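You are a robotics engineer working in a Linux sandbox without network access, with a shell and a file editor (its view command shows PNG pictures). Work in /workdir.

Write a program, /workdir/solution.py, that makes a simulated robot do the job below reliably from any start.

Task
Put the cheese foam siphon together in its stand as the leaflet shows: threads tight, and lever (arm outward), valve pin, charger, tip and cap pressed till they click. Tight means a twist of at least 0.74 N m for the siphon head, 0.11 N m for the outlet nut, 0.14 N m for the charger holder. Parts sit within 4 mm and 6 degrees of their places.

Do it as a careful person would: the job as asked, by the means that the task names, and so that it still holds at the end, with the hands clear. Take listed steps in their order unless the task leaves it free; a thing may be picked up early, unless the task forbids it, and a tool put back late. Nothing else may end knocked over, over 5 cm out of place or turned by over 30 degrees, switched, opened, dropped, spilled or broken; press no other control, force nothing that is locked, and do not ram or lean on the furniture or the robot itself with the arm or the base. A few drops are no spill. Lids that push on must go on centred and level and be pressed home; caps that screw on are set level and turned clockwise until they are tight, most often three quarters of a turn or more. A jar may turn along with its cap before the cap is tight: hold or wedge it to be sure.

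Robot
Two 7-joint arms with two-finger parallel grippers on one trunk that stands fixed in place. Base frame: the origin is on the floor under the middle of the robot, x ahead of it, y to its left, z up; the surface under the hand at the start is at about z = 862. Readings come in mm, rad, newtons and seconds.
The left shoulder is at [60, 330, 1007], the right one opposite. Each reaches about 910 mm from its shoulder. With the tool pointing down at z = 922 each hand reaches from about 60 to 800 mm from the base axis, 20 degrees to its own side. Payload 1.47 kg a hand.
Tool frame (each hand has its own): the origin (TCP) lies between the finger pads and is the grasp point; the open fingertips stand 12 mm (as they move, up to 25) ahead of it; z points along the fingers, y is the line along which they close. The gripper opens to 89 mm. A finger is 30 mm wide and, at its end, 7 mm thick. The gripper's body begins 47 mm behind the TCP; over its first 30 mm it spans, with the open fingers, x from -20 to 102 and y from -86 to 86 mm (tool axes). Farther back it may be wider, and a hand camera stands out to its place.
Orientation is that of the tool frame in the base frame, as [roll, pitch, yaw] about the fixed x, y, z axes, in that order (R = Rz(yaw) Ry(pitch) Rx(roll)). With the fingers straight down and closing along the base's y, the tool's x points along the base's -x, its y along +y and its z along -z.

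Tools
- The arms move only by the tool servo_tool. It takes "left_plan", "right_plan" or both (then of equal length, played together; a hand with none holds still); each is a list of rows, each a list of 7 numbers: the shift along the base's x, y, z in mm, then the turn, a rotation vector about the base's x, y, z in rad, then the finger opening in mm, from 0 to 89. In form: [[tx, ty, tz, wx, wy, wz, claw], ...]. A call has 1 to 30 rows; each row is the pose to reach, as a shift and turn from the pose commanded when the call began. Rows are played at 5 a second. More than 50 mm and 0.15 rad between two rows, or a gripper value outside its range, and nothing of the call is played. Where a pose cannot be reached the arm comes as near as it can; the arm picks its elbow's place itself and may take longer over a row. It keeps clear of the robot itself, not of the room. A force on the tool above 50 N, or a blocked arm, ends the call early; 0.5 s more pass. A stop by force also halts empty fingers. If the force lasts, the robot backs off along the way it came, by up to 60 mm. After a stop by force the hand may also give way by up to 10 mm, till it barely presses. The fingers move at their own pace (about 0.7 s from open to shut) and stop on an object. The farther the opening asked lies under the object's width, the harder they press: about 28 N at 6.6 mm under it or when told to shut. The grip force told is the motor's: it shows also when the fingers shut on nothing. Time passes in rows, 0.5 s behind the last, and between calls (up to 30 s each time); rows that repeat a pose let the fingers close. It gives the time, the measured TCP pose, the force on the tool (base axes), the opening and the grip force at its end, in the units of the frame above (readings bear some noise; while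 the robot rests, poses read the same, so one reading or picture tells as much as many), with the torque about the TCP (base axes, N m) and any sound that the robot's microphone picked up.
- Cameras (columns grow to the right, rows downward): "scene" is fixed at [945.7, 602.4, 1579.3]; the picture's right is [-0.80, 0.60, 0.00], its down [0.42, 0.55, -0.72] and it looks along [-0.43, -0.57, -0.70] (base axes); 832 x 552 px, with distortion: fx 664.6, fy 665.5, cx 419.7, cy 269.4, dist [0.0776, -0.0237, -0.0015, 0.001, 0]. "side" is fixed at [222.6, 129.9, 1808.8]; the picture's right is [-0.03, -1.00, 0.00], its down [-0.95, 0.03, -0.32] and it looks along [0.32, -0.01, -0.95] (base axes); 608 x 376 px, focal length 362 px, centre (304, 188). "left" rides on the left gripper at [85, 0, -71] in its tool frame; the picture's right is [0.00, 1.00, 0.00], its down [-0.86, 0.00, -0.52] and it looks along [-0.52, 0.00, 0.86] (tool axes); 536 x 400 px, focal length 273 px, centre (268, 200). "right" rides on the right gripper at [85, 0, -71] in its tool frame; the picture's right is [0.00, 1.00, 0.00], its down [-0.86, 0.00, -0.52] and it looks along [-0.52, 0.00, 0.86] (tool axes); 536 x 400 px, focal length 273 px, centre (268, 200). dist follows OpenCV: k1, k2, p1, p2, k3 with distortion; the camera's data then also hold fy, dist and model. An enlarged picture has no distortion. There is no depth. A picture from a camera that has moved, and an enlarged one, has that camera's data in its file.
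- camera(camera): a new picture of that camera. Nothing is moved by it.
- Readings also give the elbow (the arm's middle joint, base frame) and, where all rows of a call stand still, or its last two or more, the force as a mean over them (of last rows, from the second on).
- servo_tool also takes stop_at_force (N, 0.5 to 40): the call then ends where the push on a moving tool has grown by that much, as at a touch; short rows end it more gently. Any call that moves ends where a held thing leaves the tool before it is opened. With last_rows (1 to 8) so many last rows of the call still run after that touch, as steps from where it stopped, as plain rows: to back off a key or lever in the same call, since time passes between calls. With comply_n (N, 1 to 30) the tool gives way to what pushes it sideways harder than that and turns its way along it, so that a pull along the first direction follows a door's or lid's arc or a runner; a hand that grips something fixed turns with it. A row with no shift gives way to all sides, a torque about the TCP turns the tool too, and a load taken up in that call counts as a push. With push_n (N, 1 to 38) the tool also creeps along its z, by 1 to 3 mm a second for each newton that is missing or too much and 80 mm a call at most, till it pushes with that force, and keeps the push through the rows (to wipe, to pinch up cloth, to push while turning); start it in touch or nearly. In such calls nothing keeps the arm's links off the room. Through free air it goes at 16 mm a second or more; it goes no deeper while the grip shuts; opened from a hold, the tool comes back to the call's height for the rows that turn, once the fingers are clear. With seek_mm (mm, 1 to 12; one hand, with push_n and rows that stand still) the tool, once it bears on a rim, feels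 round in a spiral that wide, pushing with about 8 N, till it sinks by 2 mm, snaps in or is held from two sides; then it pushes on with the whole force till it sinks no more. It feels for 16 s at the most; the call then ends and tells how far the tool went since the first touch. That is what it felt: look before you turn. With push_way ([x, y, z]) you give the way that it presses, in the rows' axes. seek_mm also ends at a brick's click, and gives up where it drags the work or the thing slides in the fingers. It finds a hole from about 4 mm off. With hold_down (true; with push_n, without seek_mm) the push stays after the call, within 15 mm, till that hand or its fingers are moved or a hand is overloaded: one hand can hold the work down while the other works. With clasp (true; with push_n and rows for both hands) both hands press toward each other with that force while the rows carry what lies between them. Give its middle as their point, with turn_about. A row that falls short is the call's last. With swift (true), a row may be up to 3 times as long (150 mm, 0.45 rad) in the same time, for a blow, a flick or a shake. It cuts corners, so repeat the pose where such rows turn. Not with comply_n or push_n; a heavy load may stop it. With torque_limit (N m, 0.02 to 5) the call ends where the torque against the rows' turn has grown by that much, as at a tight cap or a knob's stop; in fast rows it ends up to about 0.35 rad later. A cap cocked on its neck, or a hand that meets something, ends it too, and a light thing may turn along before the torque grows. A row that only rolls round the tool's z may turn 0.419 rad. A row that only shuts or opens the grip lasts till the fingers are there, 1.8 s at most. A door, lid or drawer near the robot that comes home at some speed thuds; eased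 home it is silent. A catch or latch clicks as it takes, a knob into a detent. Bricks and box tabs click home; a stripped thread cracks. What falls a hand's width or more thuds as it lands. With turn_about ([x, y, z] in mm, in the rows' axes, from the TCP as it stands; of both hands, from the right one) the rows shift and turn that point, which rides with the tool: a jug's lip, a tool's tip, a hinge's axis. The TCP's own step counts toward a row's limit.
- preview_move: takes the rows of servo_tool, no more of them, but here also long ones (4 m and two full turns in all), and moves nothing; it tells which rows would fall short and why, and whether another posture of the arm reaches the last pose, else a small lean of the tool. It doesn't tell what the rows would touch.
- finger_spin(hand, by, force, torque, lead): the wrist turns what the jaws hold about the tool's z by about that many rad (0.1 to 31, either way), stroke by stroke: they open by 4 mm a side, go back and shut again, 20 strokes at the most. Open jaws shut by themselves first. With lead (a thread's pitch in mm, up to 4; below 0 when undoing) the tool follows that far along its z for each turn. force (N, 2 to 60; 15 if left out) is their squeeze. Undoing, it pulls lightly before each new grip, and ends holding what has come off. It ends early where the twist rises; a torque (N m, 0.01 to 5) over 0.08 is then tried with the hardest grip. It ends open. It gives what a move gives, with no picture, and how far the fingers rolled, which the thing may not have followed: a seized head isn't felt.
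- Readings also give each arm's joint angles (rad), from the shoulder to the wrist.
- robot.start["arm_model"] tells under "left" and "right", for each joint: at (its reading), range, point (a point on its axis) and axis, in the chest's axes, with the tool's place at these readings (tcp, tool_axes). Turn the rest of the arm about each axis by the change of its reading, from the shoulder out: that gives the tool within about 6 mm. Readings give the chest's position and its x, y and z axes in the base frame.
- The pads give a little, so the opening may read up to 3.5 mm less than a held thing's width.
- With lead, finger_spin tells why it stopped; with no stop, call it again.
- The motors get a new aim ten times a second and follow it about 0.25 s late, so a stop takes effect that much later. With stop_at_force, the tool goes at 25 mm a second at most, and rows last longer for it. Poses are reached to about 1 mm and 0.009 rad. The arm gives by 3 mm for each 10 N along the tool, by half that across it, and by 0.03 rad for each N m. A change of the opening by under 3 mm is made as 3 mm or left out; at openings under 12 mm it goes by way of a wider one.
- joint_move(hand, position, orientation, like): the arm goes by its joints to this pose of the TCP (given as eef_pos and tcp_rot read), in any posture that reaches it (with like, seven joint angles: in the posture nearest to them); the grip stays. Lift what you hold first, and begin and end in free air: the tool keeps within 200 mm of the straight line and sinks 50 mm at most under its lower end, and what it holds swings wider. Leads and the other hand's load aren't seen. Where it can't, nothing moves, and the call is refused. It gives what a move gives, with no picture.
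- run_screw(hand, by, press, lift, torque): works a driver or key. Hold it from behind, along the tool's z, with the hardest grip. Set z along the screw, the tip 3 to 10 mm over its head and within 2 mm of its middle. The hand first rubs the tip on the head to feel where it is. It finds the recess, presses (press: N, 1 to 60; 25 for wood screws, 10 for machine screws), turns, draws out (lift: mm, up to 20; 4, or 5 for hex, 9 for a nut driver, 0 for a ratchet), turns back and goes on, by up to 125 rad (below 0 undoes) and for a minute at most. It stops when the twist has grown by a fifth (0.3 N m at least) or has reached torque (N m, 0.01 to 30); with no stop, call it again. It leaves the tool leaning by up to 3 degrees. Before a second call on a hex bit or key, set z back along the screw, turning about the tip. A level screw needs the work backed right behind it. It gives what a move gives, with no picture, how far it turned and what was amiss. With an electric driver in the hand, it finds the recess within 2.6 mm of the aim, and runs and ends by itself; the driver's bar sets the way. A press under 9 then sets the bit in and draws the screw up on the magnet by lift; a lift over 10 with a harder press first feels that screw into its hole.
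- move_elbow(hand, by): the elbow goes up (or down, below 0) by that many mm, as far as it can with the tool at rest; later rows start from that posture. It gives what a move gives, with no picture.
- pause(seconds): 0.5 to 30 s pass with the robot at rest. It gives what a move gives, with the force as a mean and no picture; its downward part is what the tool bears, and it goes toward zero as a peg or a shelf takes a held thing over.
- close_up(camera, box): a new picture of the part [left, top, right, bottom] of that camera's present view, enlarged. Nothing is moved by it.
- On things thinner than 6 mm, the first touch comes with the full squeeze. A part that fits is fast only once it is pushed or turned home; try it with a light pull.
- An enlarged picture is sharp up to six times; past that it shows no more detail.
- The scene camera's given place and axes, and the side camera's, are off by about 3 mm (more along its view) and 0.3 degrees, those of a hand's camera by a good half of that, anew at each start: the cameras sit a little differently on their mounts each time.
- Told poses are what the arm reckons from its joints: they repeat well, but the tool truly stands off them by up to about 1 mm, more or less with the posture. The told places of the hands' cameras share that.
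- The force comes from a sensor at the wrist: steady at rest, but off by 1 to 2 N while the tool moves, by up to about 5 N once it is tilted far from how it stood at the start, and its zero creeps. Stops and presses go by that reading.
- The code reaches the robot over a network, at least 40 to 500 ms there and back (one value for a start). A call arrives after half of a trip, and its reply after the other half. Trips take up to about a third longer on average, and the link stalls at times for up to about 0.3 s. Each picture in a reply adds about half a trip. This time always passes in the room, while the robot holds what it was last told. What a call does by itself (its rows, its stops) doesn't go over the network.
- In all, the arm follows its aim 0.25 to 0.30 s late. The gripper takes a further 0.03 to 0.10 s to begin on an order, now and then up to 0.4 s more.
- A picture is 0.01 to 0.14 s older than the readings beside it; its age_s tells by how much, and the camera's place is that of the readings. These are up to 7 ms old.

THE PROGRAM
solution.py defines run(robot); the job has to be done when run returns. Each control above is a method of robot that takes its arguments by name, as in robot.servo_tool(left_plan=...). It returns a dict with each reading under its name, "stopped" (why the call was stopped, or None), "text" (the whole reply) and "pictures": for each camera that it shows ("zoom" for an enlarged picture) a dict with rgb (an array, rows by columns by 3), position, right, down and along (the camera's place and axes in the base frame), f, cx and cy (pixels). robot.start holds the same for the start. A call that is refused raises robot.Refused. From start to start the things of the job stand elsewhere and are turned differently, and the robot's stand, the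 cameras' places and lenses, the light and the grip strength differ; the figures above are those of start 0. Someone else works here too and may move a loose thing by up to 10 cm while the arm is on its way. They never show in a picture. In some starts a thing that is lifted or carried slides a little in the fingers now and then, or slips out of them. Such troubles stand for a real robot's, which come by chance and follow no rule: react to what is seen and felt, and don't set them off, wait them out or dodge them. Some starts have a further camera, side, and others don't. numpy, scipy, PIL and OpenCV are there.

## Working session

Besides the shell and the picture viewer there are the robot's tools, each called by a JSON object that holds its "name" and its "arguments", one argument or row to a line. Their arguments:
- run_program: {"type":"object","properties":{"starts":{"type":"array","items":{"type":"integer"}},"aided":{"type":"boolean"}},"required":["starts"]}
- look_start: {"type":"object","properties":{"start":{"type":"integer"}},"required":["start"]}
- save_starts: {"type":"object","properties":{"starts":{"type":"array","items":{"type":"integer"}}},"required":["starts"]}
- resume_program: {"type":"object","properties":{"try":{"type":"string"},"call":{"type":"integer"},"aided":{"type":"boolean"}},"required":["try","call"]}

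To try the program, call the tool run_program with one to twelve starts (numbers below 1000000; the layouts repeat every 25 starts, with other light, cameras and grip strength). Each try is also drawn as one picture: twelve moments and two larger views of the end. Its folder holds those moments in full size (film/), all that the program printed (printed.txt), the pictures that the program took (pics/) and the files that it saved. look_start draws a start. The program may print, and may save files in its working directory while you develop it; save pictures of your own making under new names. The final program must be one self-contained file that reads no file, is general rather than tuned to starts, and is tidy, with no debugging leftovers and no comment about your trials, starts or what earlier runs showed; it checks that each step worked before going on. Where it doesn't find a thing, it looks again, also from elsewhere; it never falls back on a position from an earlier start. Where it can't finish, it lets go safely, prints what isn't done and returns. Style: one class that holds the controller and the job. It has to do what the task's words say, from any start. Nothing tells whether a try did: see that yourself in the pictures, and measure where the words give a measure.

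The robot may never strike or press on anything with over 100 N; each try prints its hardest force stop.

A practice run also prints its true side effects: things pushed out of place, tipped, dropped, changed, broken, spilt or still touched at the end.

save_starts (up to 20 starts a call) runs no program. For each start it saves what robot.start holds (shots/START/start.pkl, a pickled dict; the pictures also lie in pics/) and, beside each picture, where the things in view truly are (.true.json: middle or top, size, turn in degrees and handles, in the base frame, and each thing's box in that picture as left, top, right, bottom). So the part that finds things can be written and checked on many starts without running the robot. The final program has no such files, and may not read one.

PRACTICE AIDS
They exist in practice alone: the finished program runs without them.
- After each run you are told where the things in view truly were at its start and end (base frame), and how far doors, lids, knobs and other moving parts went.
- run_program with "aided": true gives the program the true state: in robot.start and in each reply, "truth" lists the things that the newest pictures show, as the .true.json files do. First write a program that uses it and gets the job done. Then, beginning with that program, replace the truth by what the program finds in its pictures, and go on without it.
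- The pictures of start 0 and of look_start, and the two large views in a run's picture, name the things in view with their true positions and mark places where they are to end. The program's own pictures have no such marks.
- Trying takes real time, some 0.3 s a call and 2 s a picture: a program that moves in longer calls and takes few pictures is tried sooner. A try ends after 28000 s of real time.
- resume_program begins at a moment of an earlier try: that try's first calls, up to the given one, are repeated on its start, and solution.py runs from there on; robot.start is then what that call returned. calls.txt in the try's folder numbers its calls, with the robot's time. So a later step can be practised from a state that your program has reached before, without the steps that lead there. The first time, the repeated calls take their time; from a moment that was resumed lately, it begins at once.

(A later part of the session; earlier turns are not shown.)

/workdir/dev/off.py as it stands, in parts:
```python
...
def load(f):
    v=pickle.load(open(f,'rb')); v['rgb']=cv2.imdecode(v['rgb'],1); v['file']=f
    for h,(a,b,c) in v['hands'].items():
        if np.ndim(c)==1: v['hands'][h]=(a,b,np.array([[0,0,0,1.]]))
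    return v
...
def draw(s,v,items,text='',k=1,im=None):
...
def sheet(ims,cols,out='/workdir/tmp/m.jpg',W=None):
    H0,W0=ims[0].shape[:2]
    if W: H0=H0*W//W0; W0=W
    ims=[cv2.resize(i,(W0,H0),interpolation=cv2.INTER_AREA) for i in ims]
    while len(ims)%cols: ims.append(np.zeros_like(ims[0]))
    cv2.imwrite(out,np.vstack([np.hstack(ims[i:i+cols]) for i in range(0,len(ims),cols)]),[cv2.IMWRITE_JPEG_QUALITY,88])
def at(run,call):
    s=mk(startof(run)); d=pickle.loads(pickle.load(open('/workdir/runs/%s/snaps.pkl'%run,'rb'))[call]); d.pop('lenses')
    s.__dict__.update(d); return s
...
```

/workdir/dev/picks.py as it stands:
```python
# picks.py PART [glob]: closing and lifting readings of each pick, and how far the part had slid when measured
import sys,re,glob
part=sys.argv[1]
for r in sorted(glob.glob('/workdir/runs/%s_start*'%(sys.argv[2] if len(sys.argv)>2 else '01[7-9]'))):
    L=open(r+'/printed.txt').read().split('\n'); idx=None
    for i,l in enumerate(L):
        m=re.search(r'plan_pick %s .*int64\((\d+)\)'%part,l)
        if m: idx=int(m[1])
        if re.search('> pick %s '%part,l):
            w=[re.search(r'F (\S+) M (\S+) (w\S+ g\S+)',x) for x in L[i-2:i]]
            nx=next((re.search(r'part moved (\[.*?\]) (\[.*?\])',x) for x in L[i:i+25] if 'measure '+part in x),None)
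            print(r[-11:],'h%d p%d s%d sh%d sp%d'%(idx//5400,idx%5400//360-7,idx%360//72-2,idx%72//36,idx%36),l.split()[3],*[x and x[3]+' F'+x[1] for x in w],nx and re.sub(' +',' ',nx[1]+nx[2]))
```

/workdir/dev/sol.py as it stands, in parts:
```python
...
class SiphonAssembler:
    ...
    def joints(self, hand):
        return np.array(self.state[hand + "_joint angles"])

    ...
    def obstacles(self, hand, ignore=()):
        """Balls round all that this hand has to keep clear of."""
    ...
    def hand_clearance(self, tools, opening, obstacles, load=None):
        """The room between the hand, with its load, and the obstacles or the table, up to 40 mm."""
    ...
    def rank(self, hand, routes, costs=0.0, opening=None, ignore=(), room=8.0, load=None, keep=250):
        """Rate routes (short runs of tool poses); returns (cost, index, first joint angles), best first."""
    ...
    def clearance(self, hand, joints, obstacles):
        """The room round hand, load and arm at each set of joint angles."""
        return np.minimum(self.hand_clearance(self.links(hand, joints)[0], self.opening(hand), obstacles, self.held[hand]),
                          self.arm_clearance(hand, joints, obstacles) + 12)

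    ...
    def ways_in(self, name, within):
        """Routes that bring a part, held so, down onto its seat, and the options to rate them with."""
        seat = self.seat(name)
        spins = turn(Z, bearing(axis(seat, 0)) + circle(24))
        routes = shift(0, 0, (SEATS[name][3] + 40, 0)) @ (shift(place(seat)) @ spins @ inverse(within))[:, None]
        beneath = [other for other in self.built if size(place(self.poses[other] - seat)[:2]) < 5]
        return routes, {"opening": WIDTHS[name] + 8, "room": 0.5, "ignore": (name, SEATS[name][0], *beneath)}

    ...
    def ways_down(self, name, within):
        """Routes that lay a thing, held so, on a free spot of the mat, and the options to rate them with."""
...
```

```bash
cd /workdir; for n in 44 40 42 43; do echo "######## $n"; W=150 dev/brief 021_start$n | head -26; done
```

```text
######## 44
 seen leaflet v5 worth 1.35 score 0.74 shown 1.00 [ 740.6 -290.3 979.6] err [-11.2 11.2 10.4] tilt 30/0
 seen cap v16 worth 1.10 score 0.79 shown 1.00 [375.6 -8.9 862.8] err [ 1.6 3.1 -8.2] tilt 0/0
 seen stand v26 worth 0.97 score 0.53 shown 1.00 [517.1 -28.2 878.8] err [ 4.1 0.8 -2.2] tilt 0/0
 > plan_pick lever (5.16, 'right', 630, 16)
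===== bottle call 63 real 351  > line_up bottle False FAILED
 MOVED bottle [614.0, -104.0, 934.0] [620.0, -121.0, 939.0] tilt 14 call 79
 measure bottle [32, 33] score 0.07 part moved [0. 0. 0.] [ 0. -0. 0.] siphon moved [-0.62 1.01 -0.38] [-0.] offset [-0.62 1.01 -0.38] [ 0. 0. -0.] er
 > sits bottle None FAILED
 > set_in bottle False FAILED
 MOVED leaflet [747.0, -298.0, 983.0] [752.0, -302.0, 983.0] tilt 0 call 89
 > examine bottle None FAILED
 > examine bottle None FAILED
 > examine bottle None FAILED
 > examine bottle None FAILED
 > examine bottle None FAILED
 > examine bottle None FAILED
 > examine bottle None FAILED
 > examine bottle None FAILED
 > examine bottle None FAILED
 > examine bottle None FAILED
 > examine bottle None FAILED
 > hunt False FAILED
 > fetch bottle None FAILED
 measure bottle [120, 121] score 0.04 part moved [0. 0. 0.] [-0. -0. -0.] siphon moved [0.08 0.17 0. ] [0.] offset [0.07 0.18 0. ] [ 0. -0. 0.] err [-
 > sits bottle None FAILED
 > install bottle False FAILED
######## 40
 seen leaflet v5 worth 1.40 score 0.77 shown 1.00 [ 779. -231.5 977.1] err [-10.7 8.1 7.9] tilt 30/0
 seen cap v16 worth 0.94 score 0.67 shown 1.00 [756.8 -12.6 863.1] err [ 1.8 -5.6 -7.9] tilt 0/0
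 seen stand v37 worth 1.11 score 0.61 shown 1.00 [698.3 208.2 880.5] err [ 4.3 -0.8 -0.5] tilt 0/0
~~~~~ gasket call 65 real 505
 > plan_pick lever (6.07, 'left', 4899, 16)
 > plan_pick lever (6.06, 'left', 4899, 16)
~~~~~ nut call 80 real 562
===== bottle call 109 real 705 ===== sieve call 147 real 787  measure sieve [52, 53, 54] score 0.53 part moved [ 2.92 -1.37 0.82] [ 0. 0. -0.] siphon moved [ 1.65 -2.23 -0.24] [0.] offset [ -1.2 -0.72 -27.02] [-
===== gasket call 181 real 847 ===== head call 220 real 919  measure head [69, 70] score 0.27 part moved [-0.17 0.23 0.21] [-0. 0. -0.] siphon moved [-0.22 0.1 0.2 ] [0.] offset [ 0.19 -0.18 -0.01] [ 0. -0. 0.]
===== lever call 297 real 1144  > plan_pick lever (5.61, 'right', 93, 16)
 > line_up lever False FAILED
 > line_up lever False FAILED
 > line_up lever False FAILED
 > put_down lever False FAILED
 > set_in lever False FAILED
 > fetch lever None FAILED
 > install lever False FAILED
 > put_down lever False FAILED
Not fitted: lever, pin, nut, charger, holder, tip, cap
real 1192 s, in calls 708 s, cpu 250 s, pictures 73, 951 MB
######## 42
 seen leaflet v5 worth 1.34 score 0.74 shown 1.00 [ 796.4 -237.8 976.8] err [-6. 10. 7.6] tilt 30/0
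 seen block v10 worth 1.08 score 0.60 shown 0.87 [ 558.4 -160.9 877.4] err [ 4.4 0.1 -0.8] tilt 0/0
 seen cap v21 worth 0.96 score 0.69 shown 1.00 [637.2 -6.6 864.6] err [ 3.2 1.4 -6.4] tilt 0/0
 seen nut v23 worth 0.97 score 0.60 shown 1.00 [596.6 221.1 867.3] err [ 1.6 1.1 -5.7] tilt 86/90
 seen lever v25 worth 0.93 score 0.67 shown 1.00 [820.9 57. 864.6] err [ 5.9 -0.3 -3.4] tilt 93/93
 seen stand v36 worth 0.85 score 0.47 shown 1.00 [675.1 93.7 880.7] err [ 4.1 -1.3 -0.3] tilt 0/0
 MOVED stand [671.0, 95.0, 881.0] [681.0, 173.0, 881.0] tilt 0 call 54
 seen stand v42 worth 1.01 score 0.56 shown 1.00 [683.5 168.6 880.4] err [ 2.5 -4.4 -0.6] tilt 0/0
 seen stand v43 worth 0.95 score 0.52 shown 1.00 [685.9 173.2 879.8] err [ 4.9 0.2 -1.2] tilt 0/0
 > plan_pick charger (4.39, 'right', 5849, 16)
~~~~~ holder call 81 real 251
~~~~~ tip call 96 real 332
===== bottle call 125 real 426 #137 REFUSED joint_move left [ 527.87 159.02 1182. ] it found no way there; nothing moved
#137 REFUSED joint_move left [ 631.07 97.93 1036.59] it found no way there; nothing moved
#137 REFUSED joint_move left [ 527.87 159.02 1182. ] it found no way there; nothing moved
#137 REFUSED joint_move left [ 593.51 96.58 1101.63] it found no way there; nothing moved
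#137 REFUSED joint_move left [ 470.35 -53.89 1200.21] it found no way there; nothing moved
#137 REFUSED joint_move left [ 462.3 -18.33 1156.02] it found no way there; nothing moved
===== sieve call 157 real 502 ===== gasket call 188 real 567 ===== head call 217 real 625 ===== lever call 305 real 885  > plan_pick lever (inf, None, None, None)
~~~~~ lever call 305 real 885
 > plan_pick lever (inf, None, None, None)
 > relay lever False FAILED
 > fetch lever None FAILED
 > install lever False FAILED
Not fitted: lever, pin, nut, charger, holder, tip, cap
real 889 s, in calls 652 s, cpu 93 s, pictures 78, 695 MB
######## 43
 seen leaflet v5 worth 1.28 score 0.70 shown 0.97 [838.2 -81. 977.4] err [-16.7 1.2 8.2] tilt 30/0
 seen cap v16 worth 1.07 score 0.77 shown 1.00 [431.6 -43.5 866.6] err [-3.4 -4.5 -4.4] tilt 0/0
 seen pin v17 worth 1.22 score 0.67 shown 0.75 [ 517.3 -111.1 870.6] err [-2.7 0.9 4.6] tilt 92/90
 seen stand v39 worth 0.99 score 0.54 shown 1.00 [532.8 -19.1 878.4] err [-4.2 -1.1 -2.6] tilt 0/0
 > plan_pick lever (inf, None, None, None)
 > plan_pick lever (inf, None, None, None)
~~~~~ cap call 61 real 509
===== bottle call 90 real 592 ===== sieve call 121 real 656 ===== gasket call 153 real 708  MOVED gasket [474.0, 117.0, 867.0] [541.0, 169.0, 867.0] tilt 0 call 156
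 > pick gasket False FAILED
===== head call 193 real 770  measure head [71, 72] score 0.30 part moved [-0.21 0.74 0.4 ] [ 0. -0. -0.] siphon moved [-0.73 0.08 -0.42] [-0.] offset [-0.2 -0.08 -0.81] [-0. 0. 0
===== lever call 270 real 987  > plan_pick lever (inf, None, None, None)
~~~~~ lever call 270 real 987
 > plan_pick lever (inf, None, None, None)
 > relay lever False FAILED
~~~~~ holder call 270 real 987
 > plan_pick lever (inf, None, None, None)
~~~~~ lever call 286 real 1021
 > plan_pick lever (inf, None, None, None)
 > relay lever False FAILED
 > fetch lever None FAILED
 > install lever False FAILED
Not fitted: lever, pin, nut, charger, holder, tip, cap
real 1025 s, in calls 591 s, cpu 206 s, pictures 73, 924 MB
```

```bash
cd /workdir && for n in 31 33 35; do echo "######## $n"; W=130 dev/brief 021_start$n | grep -v "^#.*heard: snap" | head -30; done; dev/span 021_start31 606 626 150
```

```text
######## 31
 seen leaflet v5 worth 1.32 score 0.72 shown 1.00 [ 801.2 -303.1 978. ] err [-14.4 8.6 8.8] tilt 30/0
 seen cap v19 worth 0.92 score 0.66 shown 1.00 [605.3 -25.5 862.7] err [ 0.3 -0.5 -8.3] tilt 0/0
 seen lever v37 worth 0.83 score 0.71 shown 1.00 [ 623.1 -109.8 863.9] err [-0.4 -3.9 -4.1] tilt 92/93
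===== bottle call 70 real 520 ===== sieve call 105 real 616 ===== gasket call 133 real 678 ===== head call 165 real 732 ===== lever call 243 real 971  > sits lever False FAILED
 > sits lever False FAILED
===== pin call 320 real 1113 #343 t613 set_in<install r 0,0,-8 r0.00 c0 stop=25 -> 463.6,-32.8,1063.4 F -1,-0.8,8.1 M 0.11,0.09,-0.07 w8 g28 (6s) heard: snap
===== nut call 353 real 1186 ===== charger call 426 real 1432  > plan_pick charger (inf, None, None, None)
~~~~~ charger call 426 real 1432
 > plan_pick charger (10.2, 'right', 1022, 6)
===== holder call 483 real 1590 ===== tip call 551 real 1863 #562 REFUSED joint_move right [ 471.93 -24.87 1131.11] it found no way there; nothing moved
===== cap call 595 real 1996 #620 t1102 let_go<set_in r 0,0,0 r0.00 c29 -> 462.6,-14.1,1125.2 F -0.4,0.3,-0.5 M -0.04,-0.03,0.01 w28.8 g0 (2s) heard: snap
 measure cap [124, 125] score 0.60 part moved [-0.35 0.27 2.62] [-0. -0.01 -0.03] siphon moved [-0.3 -0.1 0.01] [0.] offset [-0.02
The siphon is put together.
real 2080 s, in calls 1599 s, cpu 247 s, pictures 125, 883 MB
######## 33
 seen leaflet v5 worth 1.34 score 0.74 shown 1.00 [978.5 20.6 974.8] err [-19.3 -6.1 5.7] tilt 30/0
 seen cap v16 worth 1.09 score 0.78 shown 1.00 [530.2 10.9 862.4] err [-2.8 -4.1 -8.6] tilt 0/0
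 seen pin v17 worth 1.22 score 0.67 shown 1.00 [ 567.8 -208. 860.5] err [-2.2 -0. -5.5] tilt 88/90
 > plan_pick lever (6.28, 'left', 4752, 7)
 > plan_pick lever (5.80, 'left', 4752, 7)
 > plan_pick charger (4.98, 'right', 4176, 16)
~~~~~ cap call 51 real 280
===== bottle call 82 real 376  > pick bottle False FAILED
===== sieve call 147 real 498 ===== gasket call 176 real 560 ===== head call 208 real 632  measure head [69, 70] score 0.29 part moved [-0.42 -0.31 -0.09] [-0. 0. -0.] siphon moved [-0.49 -0.38 0.15] [-0.] offset [-0.07 
===== lever call 282 real 888  > plan_pick lever (11.4, 'left', 4572, 6)
~~~~~ lever call 282 real 888
 > plan_pick lever (6.18, 'left', 4752, 7)
 > pick lever False FAILED
 > plan_pick lever (6.21, 'left', 4752, 7)
 > pick lever False FAILED
 > plan_pick lever (6.26, 'left', 4752, 7)
 > pick lever False FAILED
 > plan_pick lever (6.34, 'left', 4752, 7)
 > pick lever False FAILED
 > plan_pick lever (6.34, 'left', 4752, 7)
 > pick lever False FAILED
 > plan_pick lever (6.39, 'left', 4752, 7)
 > pick lever False FAILED
 > relay lever False FAILED
 > pick lever False FAILED
 > plan_pick lever (inf, None, None, None)
~~~~~ lever call 368 real 1164
 > plan_pick lever (6.42, 'left', 594, 7)
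 > pick lever False FAILED
 > plan_pick lever (6.39, 'left', 594, 7)
######## 35
 seen leaflet v5 worth 1.31 score 0.72 shown 0.97 [855.7 65.4 974.3] err [-16.2 0.7 5. ] tilt 30/0
 seen charger v15 worth 1.04 score 0.75 shown 1.00 [650.2 217.5 865.6] err [-1. -3.2 -5.3] tilt 88/90
 seen cap v16 worth 1.09 score 0.79 shown 1.00 [376.1 247. 863.2] err [-5.9 -3. -7.8] tilt 0/0
 seen pin v17 worth 1.02 score 0.56 shown 1.00 [495.2 -17.1 859.2] err [-0.8 -0.1 -6.8] tilt 92/90
 seen nut v18 worth 1.04 score 0.59 shown 1.00 [401.9 136.8 876.6] err [ 0.9 -4.2 3.6] tilt 89/90
 seen lever v20 worth 0.84 score 0.66 shown 1.00 [625.1 66.8 861.6] err [-2.6 -6.2 -6.4] tilt 93/93
 > plan_pick lever (4.26, 'right', 450, 16)
===== bottle call 50 real 252  MOVED lever [627.0, 72.0, 868.0] [754.0, -63.0, 856.0] tilt 93 call 70
#71 REFUSED joint_move right [ 514.22 84.12 1029.54] it found no way there; nothing moved
 > line_up bottle False FAILED
 measure bottle [30, 31, 32] score 0.08 part moved [0. 0. 0.] [-0. -0. 0.] siphon moved [-1.31 -0.58 -0.36] [0.] offset [ -1.88 0.
 measure bottle [30, 31, 32] score 0.20 part moved [-0.3 0.18 -1.44] [-0.04 -0.02 -0. ] siphon moved [-0.1 -0.12 -0.13] [0.] offse
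 > line_up bottle False FAILED
 measure bottle [33, 34, 35] score 0.16 part moved [0. 0. 0.] [ 0. 0. -0.] siphon moved [ 0.26 0.23 -0.37] [-0.] offset [ -0.98 -0
 measure bottle [33, 34, 35] score 0.12 part moved [0. 0. 0.] [ 0. 0. -0.] siphon moved [ 0.04 0.01 -0.1 ] [0.] offset [ -0.93 -0.
 > line_up bottle False FAILED
 MOVED bottle [498.0, -170.0, 937.0] [494.0, -164.0, 935.0] tilt 0 call 103
 > set_in bottle False FAILED
 > pick bottle False FAILED
 > examine bottle None FAILED
 > pick bottle False FAILED
 > examine bottle None FAILED
 > examine bottle None FAILED
 > examine bottle None FAILED
 > examine bottle None FAILED
 > examine bottle None FAILED
===== sieve call 278 real 694 ===== gasket call 308 real 747 ===== head call 339 real 801  measure head [135, 136] score 0.20 part moved [-0.6 -0.85 -0.85] [-0. -0. 0.01] siphon moved [-0.59 -1.13 -0.45] [-0.] offset [-0
===== lever call 421 real 1036  > pick lever False FAILED
 > examine lever None FAILED
 > plan_pick lever (inf, None, None, None)
#606 line_up<set_in r jm [ 463. -16. 1174.]
#607 steer<line_up r -0.2,0.5,-28.4 r0.00 c0 stop=5 -> 462.7,-16,1144.6 F -0.5,0.3,-0.6 w17.6 g28 (3s)
 measure cap [121, 122, 123] score 0.62 part moved [ 0.55 -1.15 0.02] [ 0.01 -0. -0. ] siphon moved [ 0.09 0.27 -0.13] [0.] offset [ -0.37 1.09 -21.21] [-0.01 0.01 0. ] err [ 0.5 -0.7 0.3] tilt 1/1 err [ 0.2 -1.5 -0.4] tilt 0/0 [0.43 0.61 0.63] [0.53 0.83 0.82]
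#614 steer<line_up r -0.1,1.3,-8.2 r0.01 c0 stop=5 -> 463.5,-14.6,1137.1 F -0.4,0.3,-0.5 w17.6 g28 (3s)
 > line_up cap True
#615 steer<lower r -0.8,-0.1,0 r0.00 c0 stop=5 -> 462.5,-14.2,1137.2 F -0.5,0.2,-0.5 w17.6 g28 (1s)
#616 lower<set_in r 0,0,-13.6 r0.00 c0 stop=7 -> 462.3,-14.9,1126.1 F -0.5,0.1,3.9 w17.6 g28 (7s)
 > lower cap True
 truth cap [456.0, -10.0, 1106.0] yaw -110.0 tilt 0 [1096.0, 1115.0]
#618 set_in<install r 0,0,-6.5 r0.00 c0 stop=25 -> 462.4,-14.4,1125.9 F -0.7,-0.3,11.9 w17.6 g28 (8s)
#619 let_go<set_in r 0.2,0.8,8.6 r0.00 c0 -> 462.7,-14.4,1126.2 F -0.3,0.1,1.8 w17.6 g28 (5s)
#620 let_go<set_in r 0,0,0 r0.00 c29 -> 462.6,-14.1,1125.2 F -0.4,0.3,-0.5 w28.8 g0 (2s) heard: snap
#621 let_go<set_in r 0.2,0.5,45 r0.00 c29 -> 462.7,-13.3,1169.9 F -0.5,0.3,-0.8 w28.8 g0 (1s)
 > set_in cap True
 measure cap [124, 125] score 0.60 part moved [-0.35 0.27 2.62] [-0. -0.01 -0.03] siphon moved [-0.3 -0.1 0.01] [0.] offset [-0.02 -0.41 -2.61] [ 0. 0.01 -0. ] err [-0.2 -1.2 -0.3] tilt 0/0 err [-0.1 -1.7 -0.4] tilt 0/0 [0.6 0.6] [0.7 0.76]
 > sits cap True
 truth cap [457.0, -10.0, 1106.0] yaw -111.0 tilt 0 [1097.0, 1115.0]
 > install cap True
```

```bash
cd /workdir; dev/span 021_start44 63 79 175; echo; dev/span 021_start35 50 74 175; echo; dev/span 021_start33 82 96 175; python3 dev/picks.py bottle '0[12][189]' | cut -c1-150
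```

```text
#64 pick<fetch l 0,0,0 r0.00 c60 -> 446.6,26.7,1072.5 F 0,0,0.3 w59.6 g0 (2s)
#65 pick<fetch l jm [ 588. -100. 1065.]
 seen bottle v31 worth 1.13 score 0.62 shown 1.00 [ 617.3 -105. 936.9] err [ 2.3 -0. 2.8] tilt 0/0
#67 pick<fetch l 14.6,-1.9,-25.4 r0.00 c60 stop=6 -> 602.6,-101.4,1040.1 F -0.2,0,0.6 w59.6 g0 (1s)
#68 pick<fetch l 11,-2.9,-19.7 r0.01 c60 stop=6 -> 614.4,-105.2,1020 F -0.3,0.4,0.4 w59.6 g0 (1s)
#69 pick<fetch l 0.6,0.6,-2.2 r0.00 c60 stop=6 -> 614.4,-104.2,1018.5 F -0.3,-0.1,0.1 w59.6 g0 (1s)
#70 pick<fetch l 0,0,0 r0.00 c0 -> 614.4,-104.4,1019.1 F -0.4,-0.5,2.7 w43.5 g28 (2s)
#71 pick<fetch l -10.1,1.8,59.1 r0.00 c0 -> 605.7,-103.3,1066 F -0.2,-0.3,0.1 w7.1 g3 (2s) the held thing left the tool; the commanded pose is now the measured one
 > pick bottle True
 > fetch bottle left
#72 line_up<set_in l jm [ 481. 27. 1167.]
#73 line_up<set_in l jm [ 481. 27. 1097.]
 > line_up bottle False FAILED
#74 set_in<install l 0,0,10 r0.00 c0 -> 480.7,27.2,1106.9 F -0.3,0.1,0.2 w0 g22 (1s)
#75 set_in<install l 0,0,30 r0.00 c0 -> 481,27.6,1136.3 F -0.4,0.3,-0.3 w0 g22 (1s)
 measure bottle [32, 33] score 0.07 part moved [0. 0. 0.] [ 0. -0. 0.] siphon moved [-0.62 1.01 -0.38] [-0.] offset [-0.62 1.01 -0.38] [ 0. 0. -0.] err [-136.2 148.1 3.5] tilt 0/14 err [ 1.2 0.2 -0.4] tilt 0/0 [0.54 0.5 ] [0.09 0.05]
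 > sits bottle None FAILED
 truth bottle [620.0, -121.0, 939.0] yaw -2.0 tilt 14 [859.0, 1019.0]
 > set_in bottle False FAILED

#51 pick<fetch r 0,0,0 r0.00 c78 -> 573.4,-2.4,940.8 F -0.6,0.3,-1.2 w78 g0 (16s)
#52 pick<fetch r jm [510. 185. 979.]
 seen bottle v29 worth 1.08 score 0.60 shown 1.00 [484.4 233.5 934.5] err [-0.6 -1.5 0.4] tilt 0/0
#54 pick<fetch r -11.1,24.2,-14.7 r0.00 c78 stop=6 -> 498.3,209.2,963.6 F -0.9,0.1,-1.2 w78 g0 (1s)
#55 pick<fetch r -8.8,15.7,-10.9 r0.00 c78 stop=6 -> 490.1,225.4,953.2 F -0.8,0.2,-0.9 w78 g0 (1s)
#56 pick<fetch r -2,1.7,-2 r0.01 c78 stop=6 -> 487.5,226.7,951.5 F -0.6,0.1,-1.1 w78 g0 (1s)
#57 pick<fetch r 0,0,0 r0.00 c0 -> 488.2,226.7,951.6 F -0.2,0.4,1.4 w61.5 g28 (2s)
#58 pick<fetch r 9.9,-16.9,56.7 r0.00 c0 -> 498.4,209.5,1011.3 F -0.6,0.6,-0.9 w43.5 g27 (3s) the held thing left the tool; the commanded pose is now the measured one
 > pick bottle True
 > fetch bottle right
#59 line_up<set_in r jm [ 520. 85. 1100.]
#60 line_up<set_in r jm [ 520. 85. 1030.]
#61 line_up<set_in r jm [ 516. 84. 1030.]
#62 line_up<set_in r jm [ 520. 85. 1030.]
#63 line_up<set_in r jm [ 527. 82. 1098.]
#64 line_up<set_in r jm [ 518. 84. 1030.]
#65 line_up<set_in r jm [ 517. 86. 1087.]
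#66 line_up<set_in r jm [ 518. 84. 1030.]
#67 line_up<set_in r jm [ 517. 76. 1182.]
#68 line_up<set_in r jm [ 516. 84. 1030.]
#69 line_up<set_in r jm [ 500. 194. 1095.]
#70 line_up<set_in r jm [ 710. -6. 1028.]
#71 REFUSED joint_move right [ 514.22 84.12 1029.54] it found no way there; nothing moved
#71 line_up<set_in r jm [ 586. 78. 1169.]
#72 line_up<set_in r jm [ 520. 85. 1030.]
 > line_up bottle False FAILED
#73 set_in<install r 0,0,10 r0.00 c0 -> 522.1,83.8,1045.4 F 2.1,0.2,4 w42.9 g26 (1s)
#74 steer<line_up r -2,0.9,-43.9 r0.02 c0 stop=5 -> 520.8,84.8,1045.6 F -0.7,0.8,-3.6 w42.9 g25 (2s) touch

#83 pick<fetch l 0,0,0 r0.00 c60 -> 475.6,95.2,1071.6 F -0.4,-0.7,-0.1 w60 g0 (2s)
#84 pick<fetch l jm [ 515. 284. 1069.]
 seen bottle v32 worth 0.94 score 0.52 shown 1.00 [533.3 282.7 935.8] err [-0.7 -0.3 1.7] tilt 0/0
#86 pick<fetch l 7.5,1.7,-28.9 r0.01 c60 stop=6 -> 523.2,285.4,1040.5 F -0.4,-0.6,0.1 w60 g0 (2s)
#87 pick<fetch l 4.9,-1.8,-21.7 r0.00 c60 stop=6 -> 527.7,283.6,1018.8 F -0.4,-0.6,0 w60 g0 (2s)
#88 pick<fetch l 1.2,-0.2,-2.9 r0.01 c60 stop=6 -> 528.9,284,1015.1 F -0.2,-0.5,0.2 w60 g0 (1s)
#89 pick<fetch l 0,0,0 r0.00 c0 -> 528.6,283.5,1015.2 F -0.4,-0.2,0.1 w42.8 g28 (2s)
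#90 pick<fetch l -5.1,0.9,59.8 r0.00 c0 -> 525.1,284.4,1058.8 F -0.6,-0.7,-0.2 w0 g22 (2s) the held thing left the tool; the commanded pose is now the measured one
#91 pick<fetch l 0,0,0 r0.00 c60 -> 525.1,284.4,1059 F -0.4,-0.6,0 w60 g0 (1s)
#92 pick<fetch l -14,2.3,53.1 r0.00 c60 -> 510.7,286.5,1111.9 F -0.5,-0.7,-0.2 w60 g0 (1s)
 > pick bottle False FAILED
#93 overlook<survey l 0,0,0 r0.00 c89 -> 511,286.6,1111.6 F -0.5,-0.6,0 w88.8 g0 (1s)
#94 overlook<survey l jm [ 594. 167. 1139.]
018_start26 h1 p-1 s0 sh0 sp1 True w42.8 g28 F-0.1,-0.6,-0.3 w42.8 g28 F-0.6,-0.1,-3.4 [-0.17 0.64 -0.36][-0. -0. -0.01]
018_start29 h1 p-1 s0 sh0 sp30 True w43.6 g28 F0.2,0.3,0.5 w43.6 g28 F0,-0.2,-2.5 [-0.35 -0.79 -0.66][-0. -0.01 0.01]
018_start34 h1 p-1 s0 sh0 sp34 True w43.2 g28 F-0.5,-0.1,-0.2 w43.2 g28 F-0.3,-0.1,-3.2 [ 1.27 1.6 -0.59][-0.01 0. -0.06]
018_start35 h0 p-4 s0 sh0 sp12 True w61.5 g28 F-0.1,0.8,-1.1 w61.5 g28 F-0.8,0.3,-4.1 [-0.84 0.4 -0.9 ][ 0. -0.01 -0.01]
019_start27 h0 p-4 s0 sh0 sp5 True w61.6 g28 F-0.7,-0.2,0.2 w61.6 g28 F-0.3,-0.2,-2.9 [-0.56 0.62 -0.69][0. 0. 0.02]
019_start30 h1 p-2 s1 sh0 sp0 True w43.2 g28 F0.9,-0.9,-0.5 w43.2 g28 F0.8,-0.4,-4 [-0.35 -0. 0.04][-0.01 -0. 0. ]
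019_start31 h1 p2 s-1 sh0 sp24 True w43.7 g28 F-0.6,-0.2,0.1 w43.7 g28 F-0.2,-0.3,-2.8 [-0.03 0.27 -1.24][-0. 0.01 0. ]
019_start34 h1 p-1 s0 sh0 sp5 True w43.9 g28 F0.5,-1.3,2.8 w43.9 g28 F0.4,0.3,-3 [ 0.26 1.47 -0.38][-0. -0.01 -0.01]
019_start38 h0 p-4 s0 sh0 sp10 True w61.2 g28 F-0.2,-0.7,-0.9 w61.2 g28 F0.3,-0.3,-3.6 [ 1.58 2.37 -1.87][ 0. 0.01 -0.01]
019_start39 h0 p-4 s0 sh0 sp8 True w61.9 g28 F1.9,-0.2,2 w61.9 g28 F2.2,0.5,-1.2 [ 0.61 0.06 -0.02][ 0. 0. -0.01]
019_start42 h0 p4 s0 sh0 sp21 True w61.9 g28 F-0.7,-0.3,0.2 w61.9 g28 F0.1,-0.4,-2.8 [ 2.2 -1.03 -1.25][-0.01 0. -0.01]
019_start44 h1 p-2 s1 sh0 sp34 True w43.5 g28 F-0.4,-0.3,0.4 w43.5 g28 F-0.3,-0.4,-2.6 [ 0.08 -0.03 -1.42][-0. -0. 0.]
021_start31 h1 p2 s-1 sh0 sp24 True w43.7 g28 F-0.5,-0.2,0.2 w43.7 g29 F-0.1,0,-2.8 [-0.11 0.71 -0.98][-0. 0.01 -0.01]
021_start33 h1 p-1 s0 sh0 sp35 False w60 g0 F-0.4,-0.6,0 w60 g0 F-0.5,-0.7,-0.2 None
021_start33 h1 p-1 s0 sh0 sp33 True w43.2 g28 F-0.2,-0.1,0 w43.2 g28 F-0.5,-0.6,-3.3 [-0.45 -1.27 -0.77][ 0. -0. -0.02]
021_start35 h0 p-4 s0 sh0 sp12 True w61.5 g28 F-0.2,0.4,1.4 w43.5 g27 F-0.6,0.6,-0.9 None
021_start35 h0 p-4 s0 sh0 sp12 False None None None
021_start35 h1 p-1 s0 sh0 sp3 False w60 g0 F0.2,-0.4,0.2 w60 g0 F0.2,-0.3,0 None
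021_start35 h1 p-1 s0 sh0 sp3 True w44.1 g28 F0.1,-0.4,0.2 w44.1 g28 F0.3,-0.5,-3 [-1.43 0.11 0.02][0. 0. 0.07]
021_start40 h1 p-3 s1 sh0 sp1 True w43.9 g28 F0,-0.5,0.4 w43.9 g28 F0.1,-1,-2.6 [ 1.73 -1.32 -0.97][-0. 0. 0.01]
021_start42 h0 p4 s0 sh0 sp21 True w61.9 g28 F-0.5,-0.6,0.1 w61.9 g28 F-0.2,-0.7,-3.2 [ 1.19 -0.21 0.03][-0.01 -0.02 0. ]
021_start43 h0 p-4 s0 sh0 sp12 True w60.5 g27 F-1,-1.3,2.9 w60.5 g28 F-1,-1,-0.9 [-2.37 0.31 -1.43][0. 0. 0.]
021_start44 h1 p-2 s1 sh0 sp35 True w43.5 g28 F-0.4,-0.5,2.7 w7.1 g3 F-0.2,-0.3,0.1 [0. 0. 0.][ 0. -0. 0.]
```

```bash
cd /workdir; dev/span 021_start33 282 300 150; grep -n -B8 "pick lever True" runs/021_start33/printed.txt | tr -s ' ' | sed 's/ M [^ ]*//' | cut -c1-150 | head -12;  grep -A12 "===== lever" runs/021_start40/printed.txt | grep -E "seen|plan"; dev/span 021_start40 297 326 130 | tail -22; ls runs/021_start43/*lever* runs/021_start40/*lever* runs/021_start33/*_lever* | sed 's/runs.021_start//' | paste -sd' '
```

```text
#284 pick<relay l 0,0,0 r0.00 c15 -> 367,498.1,1157.5 F -0.5,-0.6,0.2 w14.8 g0 (1s)
#285 pick<relay l jm [650. 118. 943.]
 seen lever v71 worth 0.70 score 0.58 shown 0.90 [654.4 106.9 867.6] err [ 0.4 -0.4 -0.4] tilt 92/93
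#287 pick<relay l 1,-1.3,-29.5 r0.01 c15 stop=6 -> 650.7,117.2,913.6 F -0.4,-0.6,0.2 w14.8 g0 (3s)
#288 pick<relay l 0.2,0.4,-23.1 r0.01 c15 stop=6 -> 651.6,116.9,896.9 F -0.4,0.2,1.8 w14.8 g0 (1s) touch
#289 pick<relay l 0,0,0 r0.00 c15 -> 650.6,116.9,896.7 F -0.6,-0.3,2.3 w14.8 g0 (1s)
#290 pick<relay l 0.1,0.1,55 r0.00 c15 -> 650.3,117.1,950.9 F -0.7,-0.2,-0.4 w14.8 g0 (1s)
 > pick lever False FAILED
 > plan_pick lever (6.21, 'left', 4752, 7)
#291 pick<relay l 0,0,0 r0.00 c15 -> 650.3,117.1,951.3 F -0.5,-0.3,0 w14.8 g0 (1s)
#292 pick<relay l jm [651. 118. 943.]
 seen lever v72 worth 0.73 score 0.57 shown 0.89 [654.6 106.8 867.8] err [ 0.6 -0.5 -0.2] tilt 93/93
#294 pick<relay l -0.4,0.2,-30 r0.00 c15 stop=6 -> 650.5,117.3,912.9 F -0.3,-0.5,0.8 w14.8 g0 (3s)
#295 pick<relay l 0.5,0,-22.4 r0.01 c15 stop=6 -> 651.8,117.4,896.4 F -0.7,0.1,1.3 w14.8 g0 (2s) touch
#296 pick<relay l 0,0,0 r0.00 c15 -> 651.1,117.7,896.4 F -0.4,-0.3,1.8 w14.8 g0 (1s)
#297 pick<relay l 0.1,0.1,55 r0.00 c15 -> 650.9,118.1,951 F -0.4,-0.3,0.2 w14.8 g0 (1s)
 > pick lever False FAILED
 > plan_pick lever (6.26, 'left', 4752, 7)
#298 pick<relay l 0,0,0 r0.00 c15 -> 651,118,950.9 F -0.6,-0.5,0.2 w14.8 g0 (1s)
#299 pick<relay l jm [651. 117. 943.]
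 seen lever v73 worth 0.69 score 0.60 shown 0.90 [654.7 106.4 867.4] err [ 0.7 0.1 -0.6] tilt 93/93
468-#428 t796 pick<fetch l 0,0,0 r0.00 c24 -> 367.5,497.7,1156.8 F -0.2,-0.5,0 w23.6 g0 (1s)
469-#429 t798 pick<fetch l jm [669. 125. 943.] q [0.3 0.6 0. 1.2 0. 1.3 1. ] 
470- seen lever v101 worth 0.82 score 0.70 shown 0.71 [656.1 100.9 866.3] err [ 0.1 -1.4 -1.8] tilt 90/93
471-#431 t800 pick<fetch l 1,0.4,-29.8 r0.01 c24 stop=6 -> 669.6,125.2,912.4 F -0.4,-0.4,0.2 w23.6 g0 (2s)
472-#432 t802 pick<fetch l -0.1,-1,-21.9 r0.00 c24 stop=6 -> 669.2,123.8,890.6 F -0.1,-0.5,-0.1 w23.6 g0 (1s)
473-#433 t804 pick<fetch l 0.3,0.4,-3.1 r0.00 c24 stop=6 -> 669.6,124.5,887.4 F -0.3,-0.7,0.1 w23.6 g0 (1s)
474-#434 t805 pick<fetch l 0,0,0 r0.00 c0 -> 669.6,124.4,887.4 F -0.3,-0.7,0.1 w8.4 g27 (1s)
475-#435 t807 pick<fetch l 0,0,60 r0.00 c0 -> 669.6,124.3,947.7 F -0.1,-0.7,-0.1 w8.4 g28 (2s)
476: > pick lever True 
  > plan_pick lever (np.float64(5.619215571012569), 'right', np.int64(93), 16)  
 > line_up lever False FAILED
#321 set_in<install r 0,0,10 r0.00 c0 -> 296.8,-40.5,987.9 F 0.6,-0.7,-0.2 w8.3 g28 (1s)
#322 set_in<install r 0,0,7 r0.00 c0 -> 295.7,-40,995.1 F 0.6,-0.2,-0.3 w8.3 g28 (1s)
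 > put_down lever False FAILED
 truth lever [277.0, -51.0, 969.0] yaw -70.0 tilt 146 [948.0, 990.0]
 > set_in lever False FAILED
 > fetch lever None FAILED
 > install lever False FAILED
 > put_down lever False FAILED
 truth lever [277.0, -51.0, 969.0] yaw -70.0 tilt 146 [948.0, 990.0]
 truth stand [510.0, 74.0, 881.0] yaw 2.0 tilt 0 [862.0, 900.0]
 truth bottle [511.0, 74.0, 942.0] yaw -41.0 tilt 0 [870.0, 1015.0]
 truth sieve [512.0, 74.0, 1010.0] yaw 95.0 tilt 0 [1001.0, 1019.0]
 truth gasket [511.0, 74.0, 1018.0] yaw -101.0 tilt 0 [1013.0, 1023.0]
 truth head [511.0, 74.0, 1025.0] yaw 122.0 tilt 0 [1003.0, 1047.0]
 truth lever [393.0, -501.0, 1135.0] yaw 105.0 tilt 109 [1120.0, 1149.0]
 truth pin [376.0, -21.0, 866.0] yaw 86.0 tilt 90 [862.0, 870.0]
 truth nut [313.0, -128.0, 873.0] yaw 150.0 tilt 90 [862.0, 884.0]
 truth charger [332.0, -71.0, 871.0] yaw -99.0 tilt 90 [861.0, 881.0]
 truth holder [466.0, -72.0, 875.0] yaw -46.0 tilt 90 [862.0, 889.0]
 truth tip [387.0, -121.0, 871.0] yaw 127.0 tilt 90 [862.0, 881.0]
 truth cap [755.0, -7.0, 871.0] yaw -167.0 tilt 0 [862.0, 880.0]
33/v020_right_lever.pkl 33/v071_left_lever.pkl 33/v072_left_lever.pkl 33/v073_left_lever.pkl 33/v074_left_lever.pkl 33/v075_left_lever.pkl 33/v076_left_lever.pkl 33/v079_left_lever.pkl 33/v081_left_lever.pkl 33/v082_left_lever.pkl 33/v083_left_lever.pkl 33/v084_left_lever.pkl 33/v087_right_lever.pkl 33/v088_right_lever.pkl 33/v089_right_lever.pkl 33/v090_right_lever.pkl 33/v091_left_lever.pkl 33/v092_right_lever.pkl 33/v093_left_lever.pkl 33/v094_left_lever.pkl 33/v095_left_lever.pkl 33/v096_left_lever.pkl 33/v097_left_lever.pkl 33/v098_left_lever.pkl 33/v099_left_lever.pkl 33/v101_left_lever.pkl 33/v102_left_lever.pkl 40/v020_right_lever.pkl 40/v021_left_lever.pkl 40/v022_left_lever.pkl 40/v023_right_lever.pkl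 40/v024_right_lever.pkl 40/v025_right_lever.pkl 40/v026_left_lever.pkl 40/v027_left_lever.pkl 40/v028_right_lever.pkl 40/v029_left_lever.pkl 40/v030_right_lever.pkl 40/v031_left_lever.pkl 40/v032_right_lever.pkl 40/v073_right_lever.pkl 43/v020_right_lever.pkl 43/v021_left_lever.pkl 43/v022_right_lever.pkl 43/v023_right_lever.pkl 43/v024_left_lever.pkl 43/v025_left_lever.pkl 43/v026_left_lever.pkl 43/v027_left_lever.pkl 43/v028_right_lever.pkl 43/v029_right_lever.pkl 43/v030_right_lever.pkl 43/v031_right_lever.pkl 43/v032_left_lever.pkl
```

```bash
cd /workdir && cat > tmp/v.py <<'E'
import sys; sys.path.insert(0,'dev')
from off import *
ims=[]
for r,call,sel in (('021_start43',270,[-1]),('021_start40',297,[0,-1]),('021_start33',282,[0,2,4])):
    s=at(r,call); fs=sorted(glob.glob('runs/%s/v*_lever.pkl'%r))
    for i in sel:
        v=load(fs[i]); P=v['poses'] if 'lever' in v['poses'] else s.poses
        edge=np.array([(187.5,y,0) for y in range(-330,330,2)],float)
        ims.append(draw(s,v,[(n,P[n],(0,255,0)) for n in('lever','charger','leaflet') if n in P]+[(edge,s.mat,(0,0,255))],fs[i][9:]))
sheet(ims,3,W=450)
E
python3 tmp/v.py
```

```text
(no output)
```

View /workdir/tmp/m.jpg

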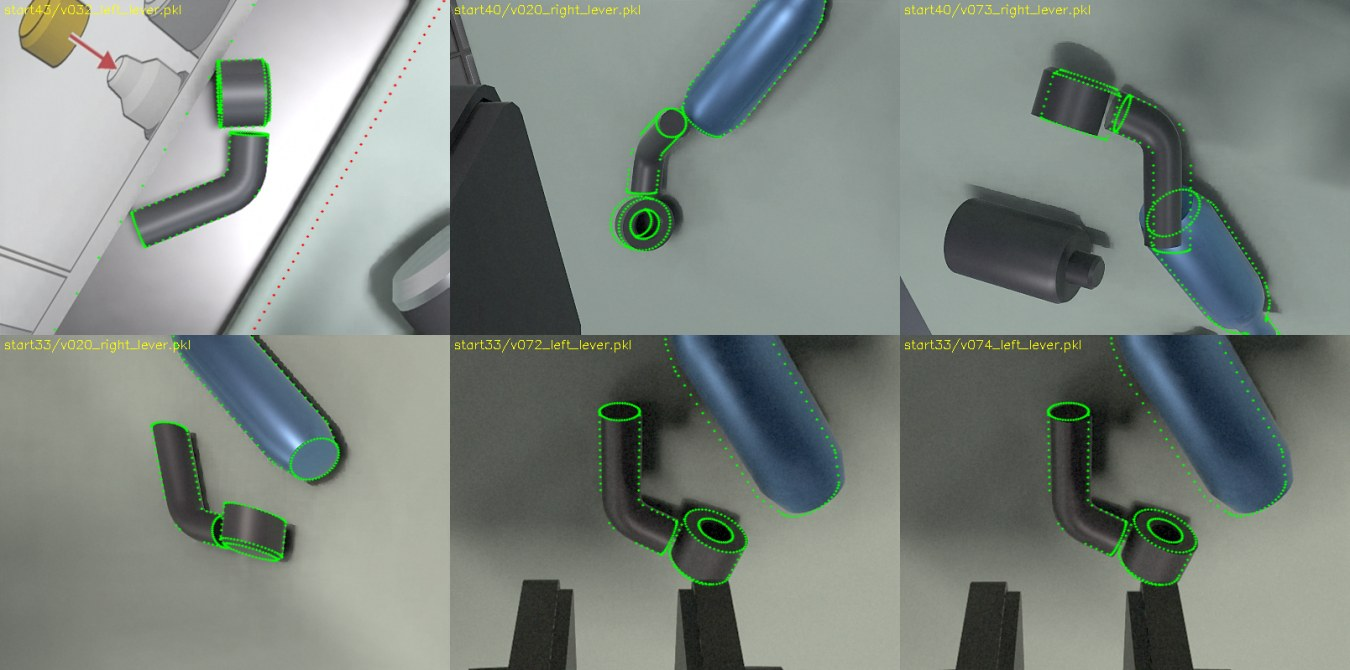

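```bash
cd /workdir; dev/span 021_start40 297 320 150; cat > tmp/d.py <<'E'
import sys; sys.path.insert(0,'dev')
from off import *
s=at('021_start40',319); h='right'; name,within=s.held[h]
print(within.round(2), s.joints(h), s.joints('left'))
routes,o=s.ways_in(name,within)
print('rank0',s.rank(h,routes[:1],**o)[:1]); print('spins',sorted({i for _,i,_ in s.rank(h,routes,**o)}))
ob=s.obstacles(h,o['ignore']); print(s.hand_clearance(routes[0],16,ob), routes[0,1].round(2))
r2,o2=s.ways_down(name,within); k=s.rank(h,r2,**o2); print('down',len(k),r2[:2,1].round(2)[:,:3,2])
print('clear now',s.clearance(h,s.joints(h)[None],s.obstacles(h)))
k=s.rank(h,routes[:1],**o)
if k: print('goal clear',s.clearance(h,np.array([q[2] for q in k]),s.obstacles(h)),np.array([q[2] for q in k]))
E
python3 tmp/d.py | sed 's/np\.[a-z0-9]*//g'
```

```text
#299 crown<turn_siphon l 0,0,0 r0.00 c68 -> 368.1,497.6,1156.9 F 0.4,-0.3,0.1 w68.8 g0 (1s)
#300 crown<turn_siphon l jm [ 497. 325. 1201.]
#301 crown<turn_siphon l jm [ 512. 73. 1084.]
#302 crown<turn_siphon l 0,0.3,-14.2 r0.01 c68 -> 512.7,73,1069.9 F 0.4,-0.5,0 w68.8 g0 (1s)
#304 crown<turn_siphon l -1,0.7,-30.9 r0.01 c68 stop=6 -> 512,73.7,1038.5 F 0.6,-0.5,0.3 w68.8 g0 (2s)
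 > crown left 0.5235987755982987
#305 turn_siphon<face l 0,0,0 r0.00 c0 -> 511.6,73.3,1038.9 F 0.4,-0.9,0.1 w58 g28 (2s)
#306 turn_siphon<face l 0,0,0 r0.52 c0 -> 512.4,73.8,1038.8 F 0.8,0.4,0.1 w58 g27 (4s)
#307 turn_siphon<face l 0,0,0 r0.00 c69 -> 511,73.1,1039.1 F 0.4,-0.4,0.3 w68.4 g0 (2s)
#308 turn_siphon<face l 0,0,55 r0.00 c69 -> 511.5,73.3,1093.4 F 0.8,-0.4,-0.1 w68.4 g0 (1s)
 > turn_siphon left True
#311 pick<fetch r 0,0,0 r0.00 c24 -> 367.4,-498,1156.7 F 0.3,-0.1,0 w24.1 g0 (1s)
#312 pick<fetch r jm [290. -19. 943.]
 seen lever v73 worth 0.99 score 0.71 shown 1.00 [282.8 -63.7 874.2] err [ 1.6 -1. 1.1] tilt 146/145
#314 pick<fetch r 5.8,-19.4,-23.4 r0.01 c24 stop=6 -> 296,-37.7,919.2 F 0.6,-0.3,0.1 w24.1 g0 (2s)
#315 pick<fetch r 4.8,-12.4,-17 r0.01 c24 stop=6 -> 300.7,-50.2,902.3 F 0.6,-0.2,0.2 w24.1 g0 (1s)
#316 pick<fetch r 0.9,-1.6,-2.5 r0.01 c24 stop=6 -> 301.3,-51.5,900.1 F 0.7,-0.2,0.1 w24.1 g0 (1s)
#317 pick<fetch r 0,0,0 r0.00 c0 -> 301.3,-51.5,900.1 F 0.6,-0.3,0 w8.3 g28 (2s)
#318 pick<fetch r -5.3,12,58.5 r0.00 c0 -> 295.9,-40,957.9 F 0.7,-0.5,-0.2 w8.3 g27 (3s)
 > pick lever True
 > fetch lever right
 > line_up lever False FAILED
#319 set_in<install r 0,0,10 r0.00 c0 -> 296,-40.3,967.8 F 0.6,-0.4,-0.3 w8.3 g28 (1s)
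 > line_up lever False FAILED
#320 set_in<install r 0,0,10 r0.00 c0 -> 296.4,-40.8,977.8 F 0.6,-0.4,-0.2 w8.3 g28 (1s)
 > line_up lever False FAILED
[[ -0.39  -0.25   0.89  31.93]
 [  0.91  -0.28   0.32 -19.82]
 [  0.17   0.93   0.33  21.13]
 [  0.     0.     0.     1.  ]] [-0.16  0.17  1.41  2.04 -0.58  1.64 -1.18] [-0.48 -0.38 -0.02  1.87 -0.01  1.66  0.  ]
rank0 []
spins [(1)]
[9.26 0.32] [[  -0.2     0.92   -0.34  562.92]
 [  -0.41    0.24    0.88   81.58]
 [   0.89    0.32    0.33 1006.67]
 [   0.      0.      0.      1.  ]]
down 0 [[ 0.25 -0.33  0.91]
 [ 0.09  0.33 -0.94]]
clear now [40.]
```

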